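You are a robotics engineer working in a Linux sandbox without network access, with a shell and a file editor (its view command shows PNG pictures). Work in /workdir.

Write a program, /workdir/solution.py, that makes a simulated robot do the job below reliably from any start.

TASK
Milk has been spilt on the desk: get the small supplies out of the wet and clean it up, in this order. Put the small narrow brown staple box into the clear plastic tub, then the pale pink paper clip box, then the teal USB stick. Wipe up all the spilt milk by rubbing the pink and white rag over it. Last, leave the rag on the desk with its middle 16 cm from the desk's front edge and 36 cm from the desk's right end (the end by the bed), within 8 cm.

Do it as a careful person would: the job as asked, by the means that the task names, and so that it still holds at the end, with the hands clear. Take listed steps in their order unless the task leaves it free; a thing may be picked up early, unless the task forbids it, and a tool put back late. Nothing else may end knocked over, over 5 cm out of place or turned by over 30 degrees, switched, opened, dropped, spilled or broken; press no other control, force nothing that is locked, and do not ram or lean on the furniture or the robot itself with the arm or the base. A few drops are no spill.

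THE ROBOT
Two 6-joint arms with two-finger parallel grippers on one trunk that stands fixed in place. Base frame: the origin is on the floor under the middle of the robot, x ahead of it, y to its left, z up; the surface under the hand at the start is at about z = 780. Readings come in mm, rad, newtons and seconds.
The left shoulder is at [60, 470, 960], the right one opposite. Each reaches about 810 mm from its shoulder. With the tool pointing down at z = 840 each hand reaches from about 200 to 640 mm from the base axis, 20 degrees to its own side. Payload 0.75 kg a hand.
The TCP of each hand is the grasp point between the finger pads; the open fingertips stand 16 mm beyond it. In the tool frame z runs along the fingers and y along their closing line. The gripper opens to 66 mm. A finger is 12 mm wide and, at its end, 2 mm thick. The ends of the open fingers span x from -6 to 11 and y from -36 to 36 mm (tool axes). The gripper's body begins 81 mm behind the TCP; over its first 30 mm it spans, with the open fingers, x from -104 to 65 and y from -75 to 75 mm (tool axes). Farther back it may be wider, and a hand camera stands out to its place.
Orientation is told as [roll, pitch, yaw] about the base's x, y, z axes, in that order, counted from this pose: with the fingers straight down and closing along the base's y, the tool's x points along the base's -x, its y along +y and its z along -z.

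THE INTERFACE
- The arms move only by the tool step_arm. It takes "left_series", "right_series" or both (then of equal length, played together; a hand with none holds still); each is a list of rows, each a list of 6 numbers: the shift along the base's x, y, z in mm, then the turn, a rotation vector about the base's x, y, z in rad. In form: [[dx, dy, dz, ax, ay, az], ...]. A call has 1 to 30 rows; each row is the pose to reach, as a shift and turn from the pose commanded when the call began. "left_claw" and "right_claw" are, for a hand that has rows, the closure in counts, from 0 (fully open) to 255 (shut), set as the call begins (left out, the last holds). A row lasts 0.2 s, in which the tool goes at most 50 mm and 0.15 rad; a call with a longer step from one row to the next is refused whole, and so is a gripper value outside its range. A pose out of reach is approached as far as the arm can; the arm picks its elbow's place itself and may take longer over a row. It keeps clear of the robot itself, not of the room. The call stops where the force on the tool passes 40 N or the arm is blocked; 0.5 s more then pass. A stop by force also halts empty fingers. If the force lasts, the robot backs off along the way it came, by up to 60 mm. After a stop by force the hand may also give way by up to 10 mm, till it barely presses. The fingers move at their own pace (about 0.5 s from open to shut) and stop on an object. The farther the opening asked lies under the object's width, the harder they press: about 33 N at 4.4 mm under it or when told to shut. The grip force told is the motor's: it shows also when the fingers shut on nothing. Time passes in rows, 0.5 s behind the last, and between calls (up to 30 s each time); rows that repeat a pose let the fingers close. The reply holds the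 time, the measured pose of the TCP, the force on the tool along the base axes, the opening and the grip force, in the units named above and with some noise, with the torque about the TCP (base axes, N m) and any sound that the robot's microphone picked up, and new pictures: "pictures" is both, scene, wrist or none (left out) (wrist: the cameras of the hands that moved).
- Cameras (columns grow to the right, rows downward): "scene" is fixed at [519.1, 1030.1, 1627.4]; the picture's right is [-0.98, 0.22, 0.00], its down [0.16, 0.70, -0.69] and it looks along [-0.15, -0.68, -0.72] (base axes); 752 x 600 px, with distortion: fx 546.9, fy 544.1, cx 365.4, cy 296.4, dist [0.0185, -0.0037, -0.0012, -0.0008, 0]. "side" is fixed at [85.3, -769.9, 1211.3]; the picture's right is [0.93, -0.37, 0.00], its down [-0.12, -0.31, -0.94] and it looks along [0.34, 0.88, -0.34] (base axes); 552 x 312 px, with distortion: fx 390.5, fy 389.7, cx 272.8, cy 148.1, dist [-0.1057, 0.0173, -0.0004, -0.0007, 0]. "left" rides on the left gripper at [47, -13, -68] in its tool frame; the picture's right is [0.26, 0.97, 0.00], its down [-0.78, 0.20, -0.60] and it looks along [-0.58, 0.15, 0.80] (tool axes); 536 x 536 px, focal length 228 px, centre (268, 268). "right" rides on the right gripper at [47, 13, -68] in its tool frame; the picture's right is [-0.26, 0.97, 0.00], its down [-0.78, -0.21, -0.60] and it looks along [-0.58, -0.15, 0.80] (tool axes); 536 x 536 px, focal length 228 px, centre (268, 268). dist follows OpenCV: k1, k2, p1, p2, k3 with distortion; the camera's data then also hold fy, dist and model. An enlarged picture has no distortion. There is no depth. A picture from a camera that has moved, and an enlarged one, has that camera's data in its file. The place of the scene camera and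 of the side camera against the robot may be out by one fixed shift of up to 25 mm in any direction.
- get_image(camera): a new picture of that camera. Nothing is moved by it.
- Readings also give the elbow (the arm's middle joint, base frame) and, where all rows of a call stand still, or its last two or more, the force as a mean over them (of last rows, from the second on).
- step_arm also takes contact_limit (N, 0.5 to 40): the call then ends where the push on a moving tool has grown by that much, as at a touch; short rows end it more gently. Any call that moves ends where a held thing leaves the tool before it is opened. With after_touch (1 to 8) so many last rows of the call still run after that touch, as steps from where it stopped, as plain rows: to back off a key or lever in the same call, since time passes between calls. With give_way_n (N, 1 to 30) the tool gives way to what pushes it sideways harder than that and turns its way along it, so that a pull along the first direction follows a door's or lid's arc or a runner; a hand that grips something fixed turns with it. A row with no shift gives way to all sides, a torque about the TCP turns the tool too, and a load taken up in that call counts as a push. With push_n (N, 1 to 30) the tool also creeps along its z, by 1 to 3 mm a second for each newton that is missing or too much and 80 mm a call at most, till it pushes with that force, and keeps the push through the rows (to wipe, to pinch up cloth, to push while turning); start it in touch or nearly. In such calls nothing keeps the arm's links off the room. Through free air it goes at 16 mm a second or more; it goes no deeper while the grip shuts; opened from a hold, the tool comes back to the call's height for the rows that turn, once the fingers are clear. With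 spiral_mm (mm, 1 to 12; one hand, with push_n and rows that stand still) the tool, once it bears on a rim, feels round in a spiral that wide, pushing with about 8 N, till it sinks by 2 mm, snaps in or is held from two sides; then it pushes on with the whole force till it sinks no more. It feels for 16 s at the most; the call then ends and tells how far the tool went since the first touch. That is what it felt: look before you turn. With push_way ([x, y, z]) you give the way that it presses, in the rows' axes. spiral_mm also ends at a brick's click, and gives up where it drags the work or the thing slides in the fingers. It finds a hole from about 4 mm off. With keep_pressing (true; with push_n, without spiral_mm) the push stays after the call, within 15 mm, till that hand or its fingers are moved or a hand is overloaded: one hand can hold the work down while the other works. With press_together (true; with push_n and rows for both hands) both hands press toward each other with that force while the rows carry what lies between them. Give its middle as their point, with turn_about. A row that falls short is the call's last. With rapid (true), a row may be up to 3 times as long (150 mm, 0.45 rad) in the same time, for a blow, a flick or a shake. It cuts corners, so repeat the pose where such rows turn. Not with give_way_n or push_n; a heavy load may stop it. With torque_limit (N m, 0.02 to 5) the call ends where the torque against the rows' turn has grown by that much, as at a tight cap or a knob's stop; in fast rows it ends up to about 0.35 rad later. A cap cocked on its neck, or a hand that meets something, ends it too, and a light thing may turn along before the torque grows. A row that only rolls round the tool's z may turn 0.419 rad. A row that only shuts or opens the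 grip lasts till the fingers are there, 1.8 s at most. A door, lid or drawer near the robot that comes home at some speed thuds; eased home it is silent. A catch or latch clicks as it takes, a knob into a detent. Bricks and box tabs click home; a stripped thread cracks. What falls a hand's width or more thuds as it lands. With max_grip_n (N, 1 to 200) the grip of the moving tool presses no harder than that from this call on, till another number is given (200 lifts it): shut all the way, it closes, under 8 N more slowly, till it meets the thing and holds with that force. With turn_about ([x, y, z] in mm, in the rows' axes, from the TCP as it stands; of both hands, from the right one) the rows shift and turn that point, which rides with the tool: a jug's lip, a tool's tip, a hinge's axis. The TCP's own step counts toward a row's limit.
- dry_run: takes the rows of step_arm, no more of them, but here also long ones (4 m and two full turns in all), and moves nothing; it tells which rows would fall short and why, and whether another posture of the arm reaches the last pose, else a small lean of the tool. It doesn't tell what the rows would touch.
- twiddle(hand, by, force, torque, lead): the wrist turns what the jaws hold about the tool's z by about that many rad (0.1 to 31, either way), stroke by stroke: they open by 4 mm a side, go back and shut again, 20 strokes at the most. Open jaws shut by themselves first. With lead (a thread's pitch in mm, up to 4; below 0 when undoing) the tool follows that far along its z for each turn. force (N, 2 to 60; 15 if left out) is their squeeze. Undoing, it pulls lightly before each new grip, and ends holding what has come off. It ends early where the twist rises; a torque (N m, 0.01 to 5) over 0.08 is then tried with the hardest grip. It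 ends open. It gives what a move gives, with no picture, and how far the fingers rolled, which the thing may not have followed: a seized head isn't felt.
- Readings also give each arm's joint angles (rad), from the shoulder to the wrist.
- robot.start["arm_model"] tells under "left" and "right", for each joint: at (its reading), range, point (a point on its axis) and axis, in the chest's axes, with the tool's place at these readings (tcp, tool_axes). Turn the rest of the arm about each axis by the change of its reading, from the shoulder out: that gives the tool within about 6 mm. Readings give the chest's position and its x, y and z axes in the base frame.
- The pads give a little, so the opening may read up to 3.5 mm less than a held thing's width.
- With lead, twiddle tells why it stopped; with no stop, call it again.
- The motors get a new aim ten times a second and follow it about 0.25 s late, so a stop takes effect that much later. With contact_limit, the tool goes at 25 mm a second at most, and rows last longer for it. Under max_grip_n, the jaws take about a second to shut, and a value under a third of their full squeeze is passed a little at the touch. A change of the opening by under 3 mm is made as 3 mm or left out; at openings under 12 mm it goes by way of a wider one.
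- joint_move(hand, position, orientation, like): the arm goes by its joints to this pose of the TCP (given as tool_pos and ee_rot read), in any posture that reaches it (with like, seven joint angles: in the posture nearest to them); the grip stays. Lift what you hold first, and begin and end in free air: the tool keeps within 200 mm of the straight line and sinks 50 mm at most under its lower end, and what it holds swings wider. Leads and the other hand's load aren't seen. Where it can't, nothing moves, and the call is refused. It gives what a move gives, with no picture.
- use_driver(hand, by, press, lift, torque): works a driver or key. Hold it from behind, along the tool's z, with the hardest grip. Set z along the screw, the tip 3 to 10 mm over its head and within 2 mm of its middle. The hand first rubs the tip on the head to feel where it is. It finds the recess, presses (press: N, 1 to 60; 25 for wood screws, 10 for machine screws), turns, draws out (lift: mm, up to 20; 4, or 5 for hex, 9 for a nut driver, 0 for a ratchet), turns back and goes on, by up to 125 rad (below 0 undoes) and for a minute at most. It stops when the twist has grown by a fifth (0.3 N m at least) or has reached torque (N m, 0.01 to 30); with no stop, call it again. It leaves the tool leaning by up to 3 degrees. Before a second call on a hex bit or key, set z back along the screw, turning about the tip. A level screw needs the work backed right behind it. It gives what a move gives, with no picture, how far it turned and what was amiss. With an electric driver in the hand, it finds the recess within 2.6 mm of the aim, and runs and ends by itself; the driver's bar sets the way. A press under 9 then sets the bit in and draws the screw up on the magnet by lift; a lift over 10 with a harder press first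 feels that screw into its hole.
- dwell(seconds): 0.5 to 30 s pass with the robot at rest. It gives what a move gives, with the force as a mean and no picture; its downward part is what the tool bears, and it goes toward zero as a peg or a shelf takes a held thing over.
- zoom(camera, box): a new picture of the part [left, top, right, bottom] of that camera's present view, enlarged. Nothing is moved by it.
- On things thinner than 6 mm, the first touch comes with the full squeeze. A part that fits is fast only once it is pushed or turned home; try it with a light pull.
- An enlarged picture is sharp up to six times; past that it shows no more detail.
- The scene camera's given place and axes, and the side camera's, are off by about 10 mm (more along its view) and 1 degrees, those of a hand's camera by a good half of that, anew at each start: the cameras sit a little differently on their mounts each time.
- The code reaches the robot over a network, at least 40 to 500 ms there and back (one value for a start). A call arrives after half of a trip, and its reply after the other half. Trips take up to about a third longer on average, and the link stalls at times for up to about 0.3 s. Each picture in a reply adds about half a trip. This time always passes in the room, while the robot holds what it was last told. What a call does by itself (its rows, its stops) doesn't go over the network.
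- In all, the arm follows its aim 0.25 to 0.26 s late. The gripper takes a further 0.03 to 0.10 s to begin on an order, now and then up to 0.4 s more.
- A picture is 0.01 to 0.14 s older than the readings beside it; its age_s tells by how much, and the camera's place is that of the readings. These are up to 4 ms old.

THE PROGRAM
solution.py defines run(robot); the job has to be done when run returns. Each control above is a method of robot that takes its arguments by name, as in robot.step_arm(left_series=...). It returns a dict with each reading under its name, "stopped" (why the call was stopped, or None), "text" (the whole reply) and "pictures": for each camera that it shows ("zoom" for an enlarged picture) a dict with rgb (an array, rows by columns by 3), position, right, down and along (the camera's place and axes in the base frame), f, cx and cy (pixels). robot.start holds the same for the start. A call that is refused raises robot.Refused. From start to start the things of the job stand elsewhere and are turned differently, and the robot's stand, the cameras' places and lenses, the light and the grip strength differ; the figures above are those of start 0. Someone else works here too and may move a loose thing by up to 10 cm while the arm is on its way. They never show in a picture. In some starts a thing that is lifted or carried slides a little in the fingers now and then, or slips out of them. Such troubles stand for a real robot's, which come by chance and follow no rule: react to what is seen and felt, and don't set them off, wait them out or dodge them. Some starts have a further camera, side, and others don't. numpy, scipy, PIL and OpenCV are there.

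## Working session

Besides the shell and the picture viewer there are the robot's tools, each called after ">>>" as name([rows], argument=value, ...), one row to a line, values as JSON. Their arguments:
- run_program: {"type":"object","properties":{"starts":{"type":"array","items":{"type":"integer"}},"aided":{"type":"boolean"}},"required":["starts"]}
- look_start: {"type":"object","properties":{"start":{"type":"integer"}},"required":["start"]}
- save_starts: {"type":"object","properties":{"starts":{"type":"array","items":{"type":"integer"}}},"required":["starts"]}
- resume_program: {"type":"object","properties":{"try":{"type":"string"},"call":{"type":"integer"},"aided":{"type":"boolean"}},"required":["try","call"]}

Start 0 reads:
time_s: 0.0
left_tool_pos: [335.0, 112.5, 1025.1]
left_ee_rot: [0.01, 0.011, -0.002]
left_force: [0.4, 1.1, -0.8]
left_moment: [-0.03, -0.02, 0.02]
left_width: 65.9
left_finger_force: 0.1
left_joint angles: [0.915, 0.332, 0.0, 1.236, 0.002, 1.588, 0.911]
left_elbow: [154.0, 348.0, 1224.3]
right_tool_pos: [362.0, -208.8, 1026.8]
right_ee_rot: [-0.005, 0.009, 0.002]
right_force: [-1.1, 0.0, -0.4]
right_moment: [0.01, 0.0, -0.05]
right_width: 65.9
right_finger_force: 0.1
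right_joint angles: [0.712, 0.145, 0.0, 1.497, 0.002, 1.51, 0.71]
right_elbow: [137.8, -403.1, 1247.9]
chest position: [-0.1, -0.0, 959.9]
chest axes: [[1.0, 0.0, 0.0], [0.0, 1.0, 0.0], [0.0, 0.0, 1.0]]
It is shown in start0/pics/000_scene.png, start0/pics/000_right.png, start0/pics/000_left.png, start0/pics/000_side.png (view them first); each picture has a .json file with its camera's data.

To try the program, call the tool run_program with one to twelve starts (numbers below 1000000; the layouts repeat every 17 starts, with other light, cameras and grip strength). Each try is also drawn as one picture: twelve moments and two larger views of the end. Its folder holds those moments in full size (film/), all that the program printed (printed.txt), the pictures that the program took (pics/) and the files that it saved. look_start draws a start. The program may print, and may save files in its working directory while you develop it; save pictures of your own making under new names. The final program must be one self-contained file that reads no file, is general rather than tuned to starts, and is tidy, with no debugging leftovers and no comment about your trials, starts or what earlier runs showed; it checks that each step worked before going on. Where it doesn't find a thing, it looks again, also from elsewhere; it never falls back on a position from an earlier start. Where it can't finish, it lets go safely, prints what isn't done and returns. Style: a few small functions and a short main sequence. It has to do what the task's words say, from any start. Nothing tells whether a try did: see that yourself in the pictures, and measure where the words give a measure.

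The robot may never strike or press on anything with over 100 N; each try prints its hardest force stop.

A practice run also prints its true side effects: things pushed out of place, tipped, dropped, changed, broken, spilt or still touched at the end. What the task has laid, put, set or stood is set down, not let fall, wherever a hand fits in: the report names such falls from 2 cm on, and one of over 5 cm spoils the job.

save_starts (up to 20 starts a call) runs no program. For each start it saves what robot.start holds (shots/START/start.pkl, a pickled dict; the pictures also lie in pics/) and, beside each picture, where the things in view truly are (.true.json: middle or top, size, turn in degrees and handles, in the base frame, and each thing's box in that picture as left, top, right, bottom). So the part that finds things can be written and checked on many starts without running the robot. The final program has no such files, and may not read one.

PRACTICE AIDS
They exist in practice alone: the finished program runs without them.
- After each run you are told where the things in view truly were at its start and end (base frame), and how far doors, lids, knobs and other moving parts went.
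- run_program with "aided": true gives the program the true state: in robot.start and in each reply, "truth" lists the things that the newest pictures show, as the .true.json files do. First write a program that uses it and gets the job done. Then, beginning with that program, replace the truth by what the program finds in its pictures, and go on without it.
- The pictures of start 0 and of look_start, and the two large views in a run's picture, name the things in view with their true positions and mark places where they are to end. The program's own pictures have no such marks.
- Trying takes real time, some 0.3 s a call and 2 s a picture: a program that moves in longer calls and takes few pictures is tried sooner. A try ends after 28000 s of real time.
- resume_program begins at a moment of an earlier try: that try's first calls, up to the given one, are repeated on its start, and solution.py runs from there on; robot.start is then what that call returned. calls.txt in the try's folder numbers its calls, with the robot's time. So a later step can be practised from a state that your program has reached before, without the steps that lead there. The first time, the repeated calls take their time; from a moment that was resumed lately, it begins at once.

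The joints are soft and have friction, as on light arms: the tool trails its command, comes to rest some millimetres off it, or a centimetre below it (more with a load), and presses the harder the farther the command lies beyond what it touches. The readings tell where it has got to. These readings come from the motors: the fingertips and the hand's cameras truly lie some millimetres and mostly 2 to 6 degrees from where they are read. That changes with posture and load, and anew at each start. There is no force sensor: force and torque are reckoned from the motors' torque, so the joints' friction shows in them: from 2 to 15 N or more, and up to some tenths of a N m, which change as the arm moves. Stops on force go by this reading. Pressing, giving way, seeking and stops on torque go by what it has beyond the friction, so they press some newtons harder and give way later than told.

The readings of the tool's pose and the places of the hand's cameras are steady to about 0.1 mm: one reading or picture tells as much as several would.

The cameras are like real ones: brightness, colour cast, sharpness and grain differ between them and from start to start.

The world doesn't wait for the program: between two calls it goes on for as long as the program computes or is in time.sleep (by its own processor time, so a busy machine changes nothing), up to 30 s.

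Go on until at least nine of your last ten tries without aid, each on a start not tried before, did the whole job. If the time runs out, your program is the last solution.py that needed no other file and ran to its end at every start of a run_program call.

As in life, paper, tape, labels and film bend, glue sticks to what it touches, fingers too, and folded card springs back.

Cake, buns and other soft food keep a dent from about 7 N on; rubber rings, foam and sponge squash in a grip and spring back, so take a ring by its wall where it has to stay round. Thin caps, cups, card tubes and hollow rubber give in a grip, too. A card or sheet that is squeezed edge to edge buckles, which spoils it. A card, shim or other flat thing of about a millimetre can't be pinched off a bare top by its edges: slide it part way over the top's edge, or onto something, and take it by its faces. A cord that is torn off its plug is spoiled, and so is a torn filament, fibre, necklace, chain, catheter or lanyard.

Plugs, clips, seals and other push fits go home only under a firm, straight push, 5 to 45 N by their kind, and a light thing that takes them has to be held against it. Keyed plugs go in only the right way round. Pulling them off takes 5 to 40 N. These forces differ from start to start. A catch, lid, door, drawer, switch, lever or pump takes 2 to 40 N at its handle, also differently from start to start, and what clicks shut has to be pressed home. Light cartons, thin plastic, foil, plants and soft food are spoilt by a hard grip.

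```bash
cd /workdir; ls -laR . | head -60; nproc; free -g; python3 -c "import cv2, numpy, scipy; print(cv2.__version__, numpy.__version__, scipy.__version__)"; python3 --version
```

```text
.:
total 16
drwxr-xr-x  4 agent agent 4096 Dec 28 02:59 .
drwxr-xr-x 22 root  root  4096 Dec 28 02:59 ..
drwxr-xr-x  2 agent agent 4096 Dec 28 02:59 pics
drwxr-xr-x  3 agent agent 4096 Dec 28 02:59 start0

./pics:
total 8
drwxr-xr-x 2 agent agent 4096 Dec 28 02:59 .
drwxr-xr-x 4 agent agent 4096 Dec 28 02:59 ..

./start0:
total 12
drwxr-xr-x 3 agent agent 4096 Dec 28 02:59 .
drwxr-xr-x 4 agent agent 4096 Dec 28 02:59 ..
drwxr-xr-x 2 agent agent 4096 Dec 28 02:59 pics

./start0/pics:
total 1760
drwxr-xr-x 2 agent agent   4096 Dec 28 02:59 .
drwxr-xr-x 3 agent agent   4096 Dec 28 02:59 ..
-rw-r--r-- 1 agent agent    196 Jan  1  1970 000_left.json
-rw-r--r-- 1 agent agent 410447 Jan  1  1970 000_left.png
-rw-r--r-- 1 agent agent    196 Jan  1  1970 000_right.json
-rw-r--r-- 1 agent agent 355554 Jan  1  1970 000_right.png
-rw-r--r-- 1 agent agent    274 Jan  1  1970 000_scene.json
-rw-r--r-- 1 agent agent 707731 Jan  1  1970 000_scene.png
-rw-r--r-- 1 agent agent    276 Jan  1  1970 000_side.json
-rw-r--r-- 1 agent agent 298312 Jan  1  1970 000_side.png
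2
               total        used        free      shared  buff/cache   available
Mem:               3           0           3           0           0           3
Swap:              0           0           0
4.12.0 2.3.5 1.16.1
Python 3.13.15
```

View /workdir/start0/pics/000_scene.png

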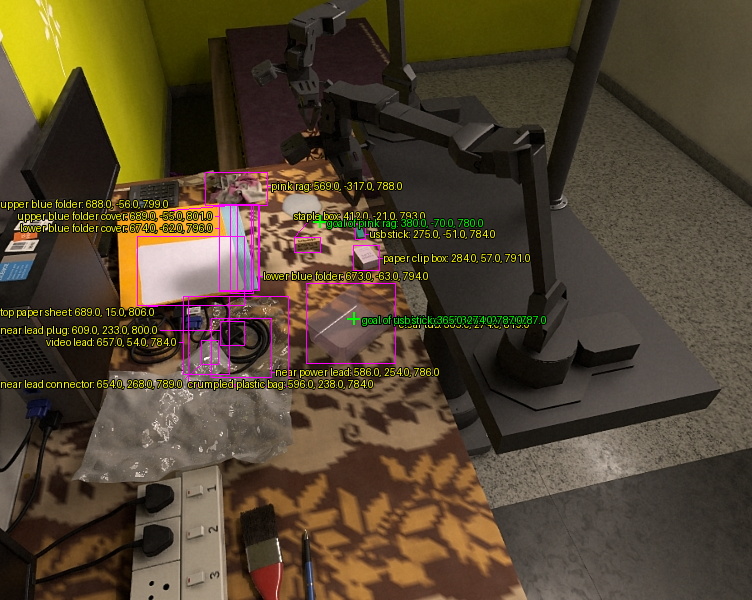

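View /workdir/start0/pics/000_right.png

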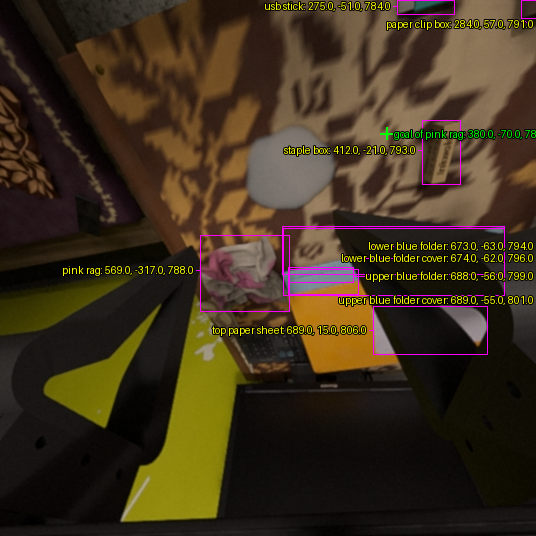

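View /workdir/start0/pics/000_left.png

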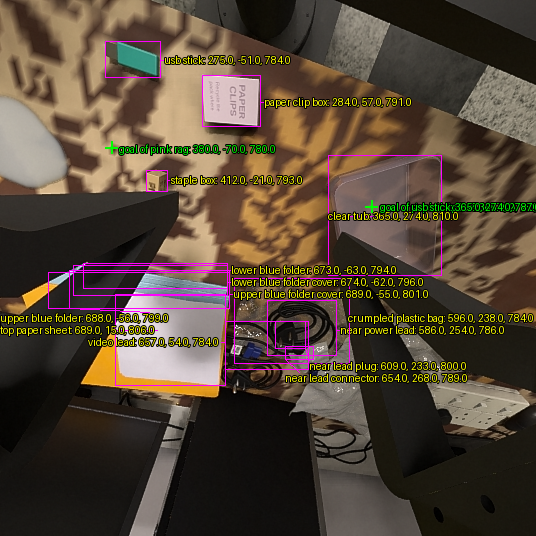

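View /workdir/start0/pics/000_side.png

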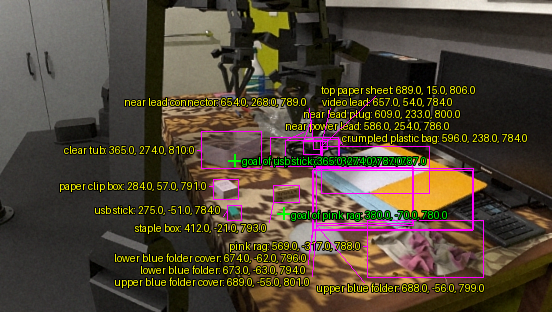

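>>> save_starts(starts=[0,1,2,3,4,5,6,7,8,9,10,11,12,13,14,15,16])

```text
shots/0: start.pkl, pics/000_scene.true.json, pics/000_right.true.json, pics/000_left.true.json, pics/000_side.true.json
shots/1: start.pkl, pics/000_scene.true.json, pics/000_right.true.json, pics/000_left.true.json, pics/000_side.true.json
shots/2: start.pkl, pics/000_scene.true.json, pics/000_right.true.json, pics/000_left.true.json, pics/000_side.true.json
shots/3: start.pkl, pics/000_scene.true.json, pics/000_right.true.json, pics/000_left.true.json, pics/000_side.true.json
shots/4: start.pkl, pics/000_scene.true.json, pics/000_right.true.json, pics/000_left.true.json, pics/000_side.true.json
shots/5: start.pkl, pics/000_scene.true.json, pics/000_right.true.json, pics/000_left.true.json, pics/000_side.true.json
shots/6: start.pkl, pics/000_scene.true.json, pics/000_right.true.json, pics/000_left.true.json, pics/000_side.true.json
shots/7: start.pkl, pics/000_scene.true.json, pics/000_right.true.json, pics/000_left.true.json, pics/000_side.true.json
shots/8: start.pkl, pics/000_scene.true.json, pics/000_right.true.json, pics/000_left.true.json, pics/000_side.true.json
shots/9: start.pkl, pics/000_scene.true.json, pics/000_right.true.json, pics/000_left.true.json, pics/000_side.true.json
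shots/10: start.pkl, pics/000_scene.true.json, pics/000_right.true.json, pics/000_left.true.json, pics/000_side.true.json
shots/11: start.pkl, pics/000_scene.true.json, pics/000_right.true.json, pics/000_left.true.json, pics/000_side.true.json
shots/12: start.pkl, pics/000_scene.true.json, pics/000_right.true.json, pics/000_left.true.json, pics/000_side.true.json
shots/13: start.pkl, pics/000_scene.true.json, pics/000_right.true.json, pics/000_left.true.json, pics/000_side.true.json
shots/14: start.pkl, pics/000_scene.true.json, pics/000_right.true.json, pics/000_left.true.json, pics/000_side.true.json
shots/15: start.pkl, pics/000_scene.true.json, pics/000_right.true.json, pics/000_left.true.json, pics/000_side.true.json
shots/16: start.pkl, pics/000_scene.true.json, pics/000_right.true.json, pics/000_left.true.json, pics/000_side.true.json
```

```bash
cd /workdir; cat start0/pics/*.json; ls -R shots | head -40
```

```text
{"position": [288.3, 101.0, 1093.0], "right": [-0.2534, 0.9673, 0.0128], "down": [0.7825, 0.1972, 0.5906], "along": [0.5687, 0.1596, -0.8069], "f": 227.6, "cx": 268.0, "cy": 268.0, "age_s": 0.079}{"position": [315.3, -196.2, 1095.9], "right": [0.2553, 0.9668, -0.0088], "down": [0.782, -0.2011, 0.59], "along": [0.5686, -0.1576, -0.8074], "f": 227.6, "cx": 268.0, "cy": 268.0, "age_s": 0.077}{"position": [519.1, 1030.1, 1627.4], "right": [-0.9754, 0.2206, 0.0], "down": [0.1588, 0.7023, -0.694], "along": [-0.1531, -0.6769, -0.72], "f": 546.9, "cx": 365.4, "cy": 296.4, "fy": 544.1, "dist": [0.0185, -0.0037, -0.0012, -0.0008, 0], "model": "radial", "age_s": 0.091}{"position": [85.3, -769.9, 1211.3], "right": [0.9309, -0.3653, 0.0], "down": [-0.1229, -0.3131, -0.9418], "along": [0.3441, 0.8767, -0.3363], "f": 390.5, "cx": 272.8, "cy": 148.1, "fy": 389.7, "dist":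 [-0.1057, 0.0173, -0.0004, -0.0007, 0], "model": "radial", "age_s": 0.093}shots:
0
1
10
11
12
13
14
15
16
2
3
4
5
6
7
8
9

shots/0:
pics
start.pkl

shots/0/pics:
000_left.json
000_left.png
000_left.true.json
000_right.json
000_right.png
000_right.true.json
000_scene.json
000_scene.png
000_scene.true.json
000_side.json
000_side.png
000_side.true.json

shots/1:
pics
start.pkl
```

```bash
cd /workdir; cat shots/0/pics/000_scene.true.json; echo; python3 -c "
import pickle
d=pickle.load(open('shots/0/start.pkl','rb'))
for k,v in d.items():
    if k=='pictures':
        for c,p in v.items(): print(c,{a:(b if a!='rgb' else b.shape) for a,b in p.items()})
    else: print(k,':',v)
"
```

```text
{"time_s": 0.0, "things": [{"name": "staple box", "centre": [412.0, -21.0, 793.0], "size": [62.0, 15.0, 26.0], "yaw": 179.0, "tilt": 0, "foot_top_z": [780.0, 806.0], "box": [294, 237, 320, 252]}, {"name": "clear tub", "centre": [365.0, 274.0, 810.0], "size": [110.0, 160.0, 60.0], "yaw": -57.0, "tilt": 0, "foot_top_z": [780.0, 840.0], "box": [306, 283, 395, 363]}, {"name": "paper clip box", "centre": [284.0, 57.0, 791.0], "size": [40.0, 58.0, 22.0], "yaw": 12.0, "tilt": 0, "foot_top_z": [780.0, 802.0], "box": [353, 245, 379, 270]}, {"name": "usb stick", "centre": [275.0, -51.0, 784.0], "size": [8.0, 18.0, 52.0], "yaw": -90.0, "tilt": 90, "foot_top_z": [780.0, 788.0], "box": [355, 224, 365, 239]}, {"name": "pink rag", "centre": [569.0, -317.0, 788.0], "corners": [[646.0, -392.0, 785.0], [647.0, -240.0, 781.0], [487.0, -251.0, 781.0], [523.0, -383.0, 793.0]], "top_z": 808.0, "own_corners": [[487.0, -251.0, 781.0], [535.0, -373.0, 781.0], [646.0, -392.0, 785.0], [647.0, -240.0, 781.0]], "lies_open": 0.46, "box": [205, 172, 267, 205]}, {"name": "front desk strip", "top": [355.0, 235.0, 780.0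], "size": [1100.0, 240.0], "yaw": -90.0}, {"name": "near power lead", "centre": [586.0, 254.0, 786.0], "corners": [[648.0, 315.0, 788.0], [579.0, 313.0, 785.0], [543.0, 207.0, 784.0], [617.0, 194.0, 789.0]], "top_z": 795.0, "box": [211, 318, 271, 377]}, {"name": "crumpled plastic bag", "centre": [596.0, 238.0, 784.0], "corners": [[680.0, 134.0, 781.0], [685.0, 335.0, 780.0], [509.0, 341.0, 787.0], [506.0, 147.0, 785.0]], "top_z": 801.0, "own_corners": [[509.0, 341.0, 787.0], [519.0, 152.0, 780.0], [680.0, 134.0, 781.0], [678.0, 334.0, 780.0]], "lies_open": 0.8, "box": [188, 296, 288, 386]}, {"name": "near lead plug", "centre": [609.0, 233.0, 800.0], "size": [42.0, 56.0, 39.0], "yaw": 35.0, "tilt": 180, "foot_top_z": [780.0, 819.0], "box": [220, 321, 244, 345]}, {"name": "video lead", "centre": [657.0, 54.0, 784.0], "corners": [[707.0, 312.0, 787.0], [707.0, 312.0, 787.0], [647.0, -177.0, 783.0], [675.0, -181.0, 783.0]], "top_z": 791.0, "box": [183, 296, 229, 374]}, {"name": "lower blue folder cover", "centre": [674.0, -62.0, 796.0], "handles": [[796.0, -154.0, 808.0]], "moves": "turns", "axis": [0.07, -1.0, 0.01], "pivot": [556.0, -71.0, 784.0], "now": -0.0, "shut_open": [0.0, 178.0], "box": [219, 204, 258, 290]}, {"name": "lower blue folder", "centre": [673.0, -63.0, 794.0], "size": [338.0, 240.0, 1.0], "yaw": -86.0, "tilt": 6, "foot_top_z": [780.0, 807.0], "box": [237, 205, 259, 290]}, {"name": "upper blue folder cover", "centre": [689.0, -55.0, 801.0], "handles": [[811.0, -146.0, 813.0]], "moves": "turns", "axis": [0.08, -1.0, 0.01], "pivot": [571.0, -65.0, 788.0], "now": -0.0, "shut_open": [0.0, 178.0], "box": [219, 204, 251, 291]}, {"name": "upper blue folder", "centre": [688.0, -56.0, 799.0], "size": [338.0, 240.0, 1.0], "yaw": -86.0, "tilt": 6, "foot_top_z": [785.0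, 812.0], "box": [230, 205, 253, 293]}, {"name": "near lead connector", "centre": [654.0, 268.0, 789.0], "size": [28.0, 18.0, 55.0], "yaw": -174.0, "tilt": 90, "foot_top_z": [780.0, 798.0], "box": [201, 340, 218, 364]}, {"name": "top paper sheet", "centre": [689.0, 15.0, 806.0], "corners": [[804.0, -72.0, 817.0], [783.0, 123.0, 815.0], [574.0, 101.0, 794.0], [594.0, -94.0, 796.0]], "top_z": 817.0, "own_corners": [[574.0, 101.0, 794.0], [594.0, -94.0, 796.0], [804.0, -72.0, 817.0], [783.0, 123.0, 815.0]], "lies_open": 1.0, "box": [137, 236, 244, 305]}]}
stopped : None
text : time_s: 0.0
left_tool_pos: [335.0, 112.5, 1025.1]
left_ee_rot: [0.01, 0.011, -0.002]
left_force: [0.4, 1.1, -0.8]
left_moment: [-0.03, -0.02, 0.02]
left_width: 65.9
left_finger_force: 0.1
left_joint angles: [0.915, 0.332, 0.0, 1.236, 0.002, 1.588, 0.911]
left_elbow: [154.0, 348.0, 1224.3]
right_tool_pos: [362.0, -208.8, 1026.8]
right_ee_rot: [-0.005, 0.009, 0.002]
right_force: [-1.1, 0.0, -0.4]
right_moment: [0.01, 0.0, -0.05]
right_width: 65.9
right_finger_force: 0.1
right_joint angles: [0.712, 0.145, 0.0, 1.497, 0.002, 1.51, 0.71]
right_elbow: [137.8, -403.1, 1247.9]
chest position: [-0.1, -0.0, 959.9]
chest axes: [[1.0, 0.0, 0.0], [0.0, 1.0, 0.0], [0.0, 0.0, 1.0]]
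time_s : 0.0
left_tool_pos : [335.0, 112.5, 1025.1]
left_ee_rot : [0.01, 0.011, -0.002]
left_force : [0.4, 1.1, -0.8]
left_moment : [-0.03, -0.02, 0.02]
left_width : 65.9
left_finger_force : 0.1
left_joint angles : [0.915, 0.332, 0.0, 1.236, 0.002, 1.588, 0.911]
left_elbow : [154.0, 348.0, 1224.3]
right_tool_pos : [362.0, -208.8, 1026.8]
right_ee_rot : [-0.005, 0.009, 0.002]
right_force : [-1.1, 0.0, -0.4]
right_moment : [0.01, 0.0, -0.05]
right_width : 65.9
right_finger_force : 0.1
right_joint angles : [0.712, 0.145, 0.0, 1.497, 0.002, 1.51, 0.71]
right_elbow : [137.8, -403.1, 1247.9]
chest position : [-0.1, -0.0, 959.9]
chest axes : [[1.0, 0.0, 0.0], [0.0, 1.0, 0.0], [0.0, 0.0, 1.0]]
scene {'position': array([ 519.1, 1030.1, 1627.4]), 'right': array([-0.9754,  0.2206,  0.    ]), 'down': array([ 0.1588,  0.7023, -0.694 ]), 'along': array([-0.1531, -0.6769, -0.72  ]), 'f': 546.9, 'cx': 365.4, 'cy': 296.4, 'fy': 544.1, 'dist': array([ 0.0185, -0.0037, -0.0012, -0.0008,  0.    ]), 'model': 'radial', 'age_s': 0.091, 'rgb': (600, 752, 3)}
right {'position': array([ 315.3, -196.2, 1095.9]), 'right': array([ 0.2553,  0.9668, -0.0088]), 'down': array([ 0.782 , -0.2011,  0.59  ]), 'along': array([ 0.5686, -0.1576, -0.8074]), 'f': 227.6, 'cx': 268.0, 'cy': 268.0, 'age_s': 0.077, 'rgb': (536, 536, 3)}
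left {'position': array([ 288.3,  101. , 1093. ]), 'right': array([-0.2534,  0.9673,  0.0128]), 'down': array([0.7825, 0.1972, 0.5906]), 'along': array([ 0.5687,  0.1596, -0.8069]), 'f': 227.6, 'cx': 268.0, 'cy': 268.0, 'age_s': 0.079, 'rgb': (536, 536, 3)}
side {'position': array([  85.3, -769.9, 1211.3]), 'right': array([ 0.9309, -0.3653,  0.    ]), 'down': array([-0.1229, -0.3131, -0.9418]), 'along': array([ 0.3441,  0.8767, -0.3363]), 'f': 390.5, 'cx': 272.8, 'cy': 148.1, 'fy': 389.7, 'dist': array([-0.1057,  0.0173, -0.0004, -0.0007,  0.    ]), 'model': 'radial', 'age_s': 0.093, 'rgb': (312, 552, 3)}
arm_model : {'left': {'at': [0.91385, 0.33214, 0.0, 1.23639, 0.00192, 1.58808, 0.91089], 'range': [[-3.05433, 3.05433], [-1.81514, 1.22173], [0.0, 0.0], [0.03491, 3.10669], [-3.05433, 3.05433], [-1.8326, 2.19911], [-3.05433, 3.05433]], 'point': [[60.0, 470.0, -48.0], [60.0, 470.0, 0.0], [60.0, 470.0, 0.0], [154.1, 347.9, 264.2], [276.3, 189.6, 264.6], [337.3, 110.4, 264.8], [336.2, 111.5, 160.1]], 'axis': [[0.0, 0.0, -1.0], [0.7919, 0.6107, 0.0], [0.0, 0.0, 0.0], [0.7919, 0.6107, 0.0], [-0.6107, 0.7919, -0.0022], [0.7919, 0.6107, -0.002], [0.0108, -0.0108, 0.9999]], 'slides': [False, False, False, False, False, False, False], 'tcp': [335.2, 112.5, 65.1], 'tool_axes': [[-0.9999, 0.0021, 0.01], [0.0023, 0.9999, 0.0107], [-0.01, 0.0108, -0.9999]]}, 'right': {'at': [0.71192, 0.14539, 0.0, 1.49784, 0.00192, 1.50971, 0.70983], 'range': [[-3.05433, 3.05433], [-1.81514, 1.22173], [0.0, 0.0], [0.03491, 3.10669], [-3.05433, 3.05433], [-1.8326, 2.19911], [-3.05433, 3.05433]], 'point': [[60.0, -470.0, -48.1], [60.0, -470.0, 0.0], [60.0, -470.0, 0.0], [137.5, -403.1, 288.2], [288.5, -272.8, 273.7], [364.1, -207.6, 266.5], [363.0, -208.2, 161.7]], 'axis': [[0.0, 0.0, 1.0], [-0.6533,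 0.7571, 0.0], [0.0, 0.0, 0.0], [-0.6533, 0.7571, 0.0], [0.7551, 0.6516, -0.0724], [-0.6532, 0.7572, 0.002], [-0.01, -0.006, -0.9999]], 'slides': [False, False, False, False, False, False, False], 'tcp': [362.1, -208.8, 66.7], 'tool_axes': [[-1.0, -0.0011, 0.0092], [-0.0012, 1.0, -0.006], [-0.0092, -0.006, -0.9999]]}}
```

```bash
cd /workdir; mkdir -p view; python3 -c "
import cv2,numpy as np
for name,rng in (('a',range(0,9)),('b',range(9,17))):
    ims=[]
    for i in rng:
        im=cv2.imread(f'shots/{i}/pics/000_scene.png')
        im=cv2.resize(im[100:450,80:520],None,fx=1.5,fy=1.5,interpolation=cv2.INTER_CUBIC)
        cv2.putText(im,str(i),(5,25),0,0.9,(0,255,255),2)
        ims.append(im)
    while len(ims)<9: ims.append(ims[0]*0)
    cv2.imwrite(f'view/scene_{name}.png',np.vstack([np.hstack(ims[k*3:k*3+3]) for k in range(3)]))
"
```

```text
(no output)
```

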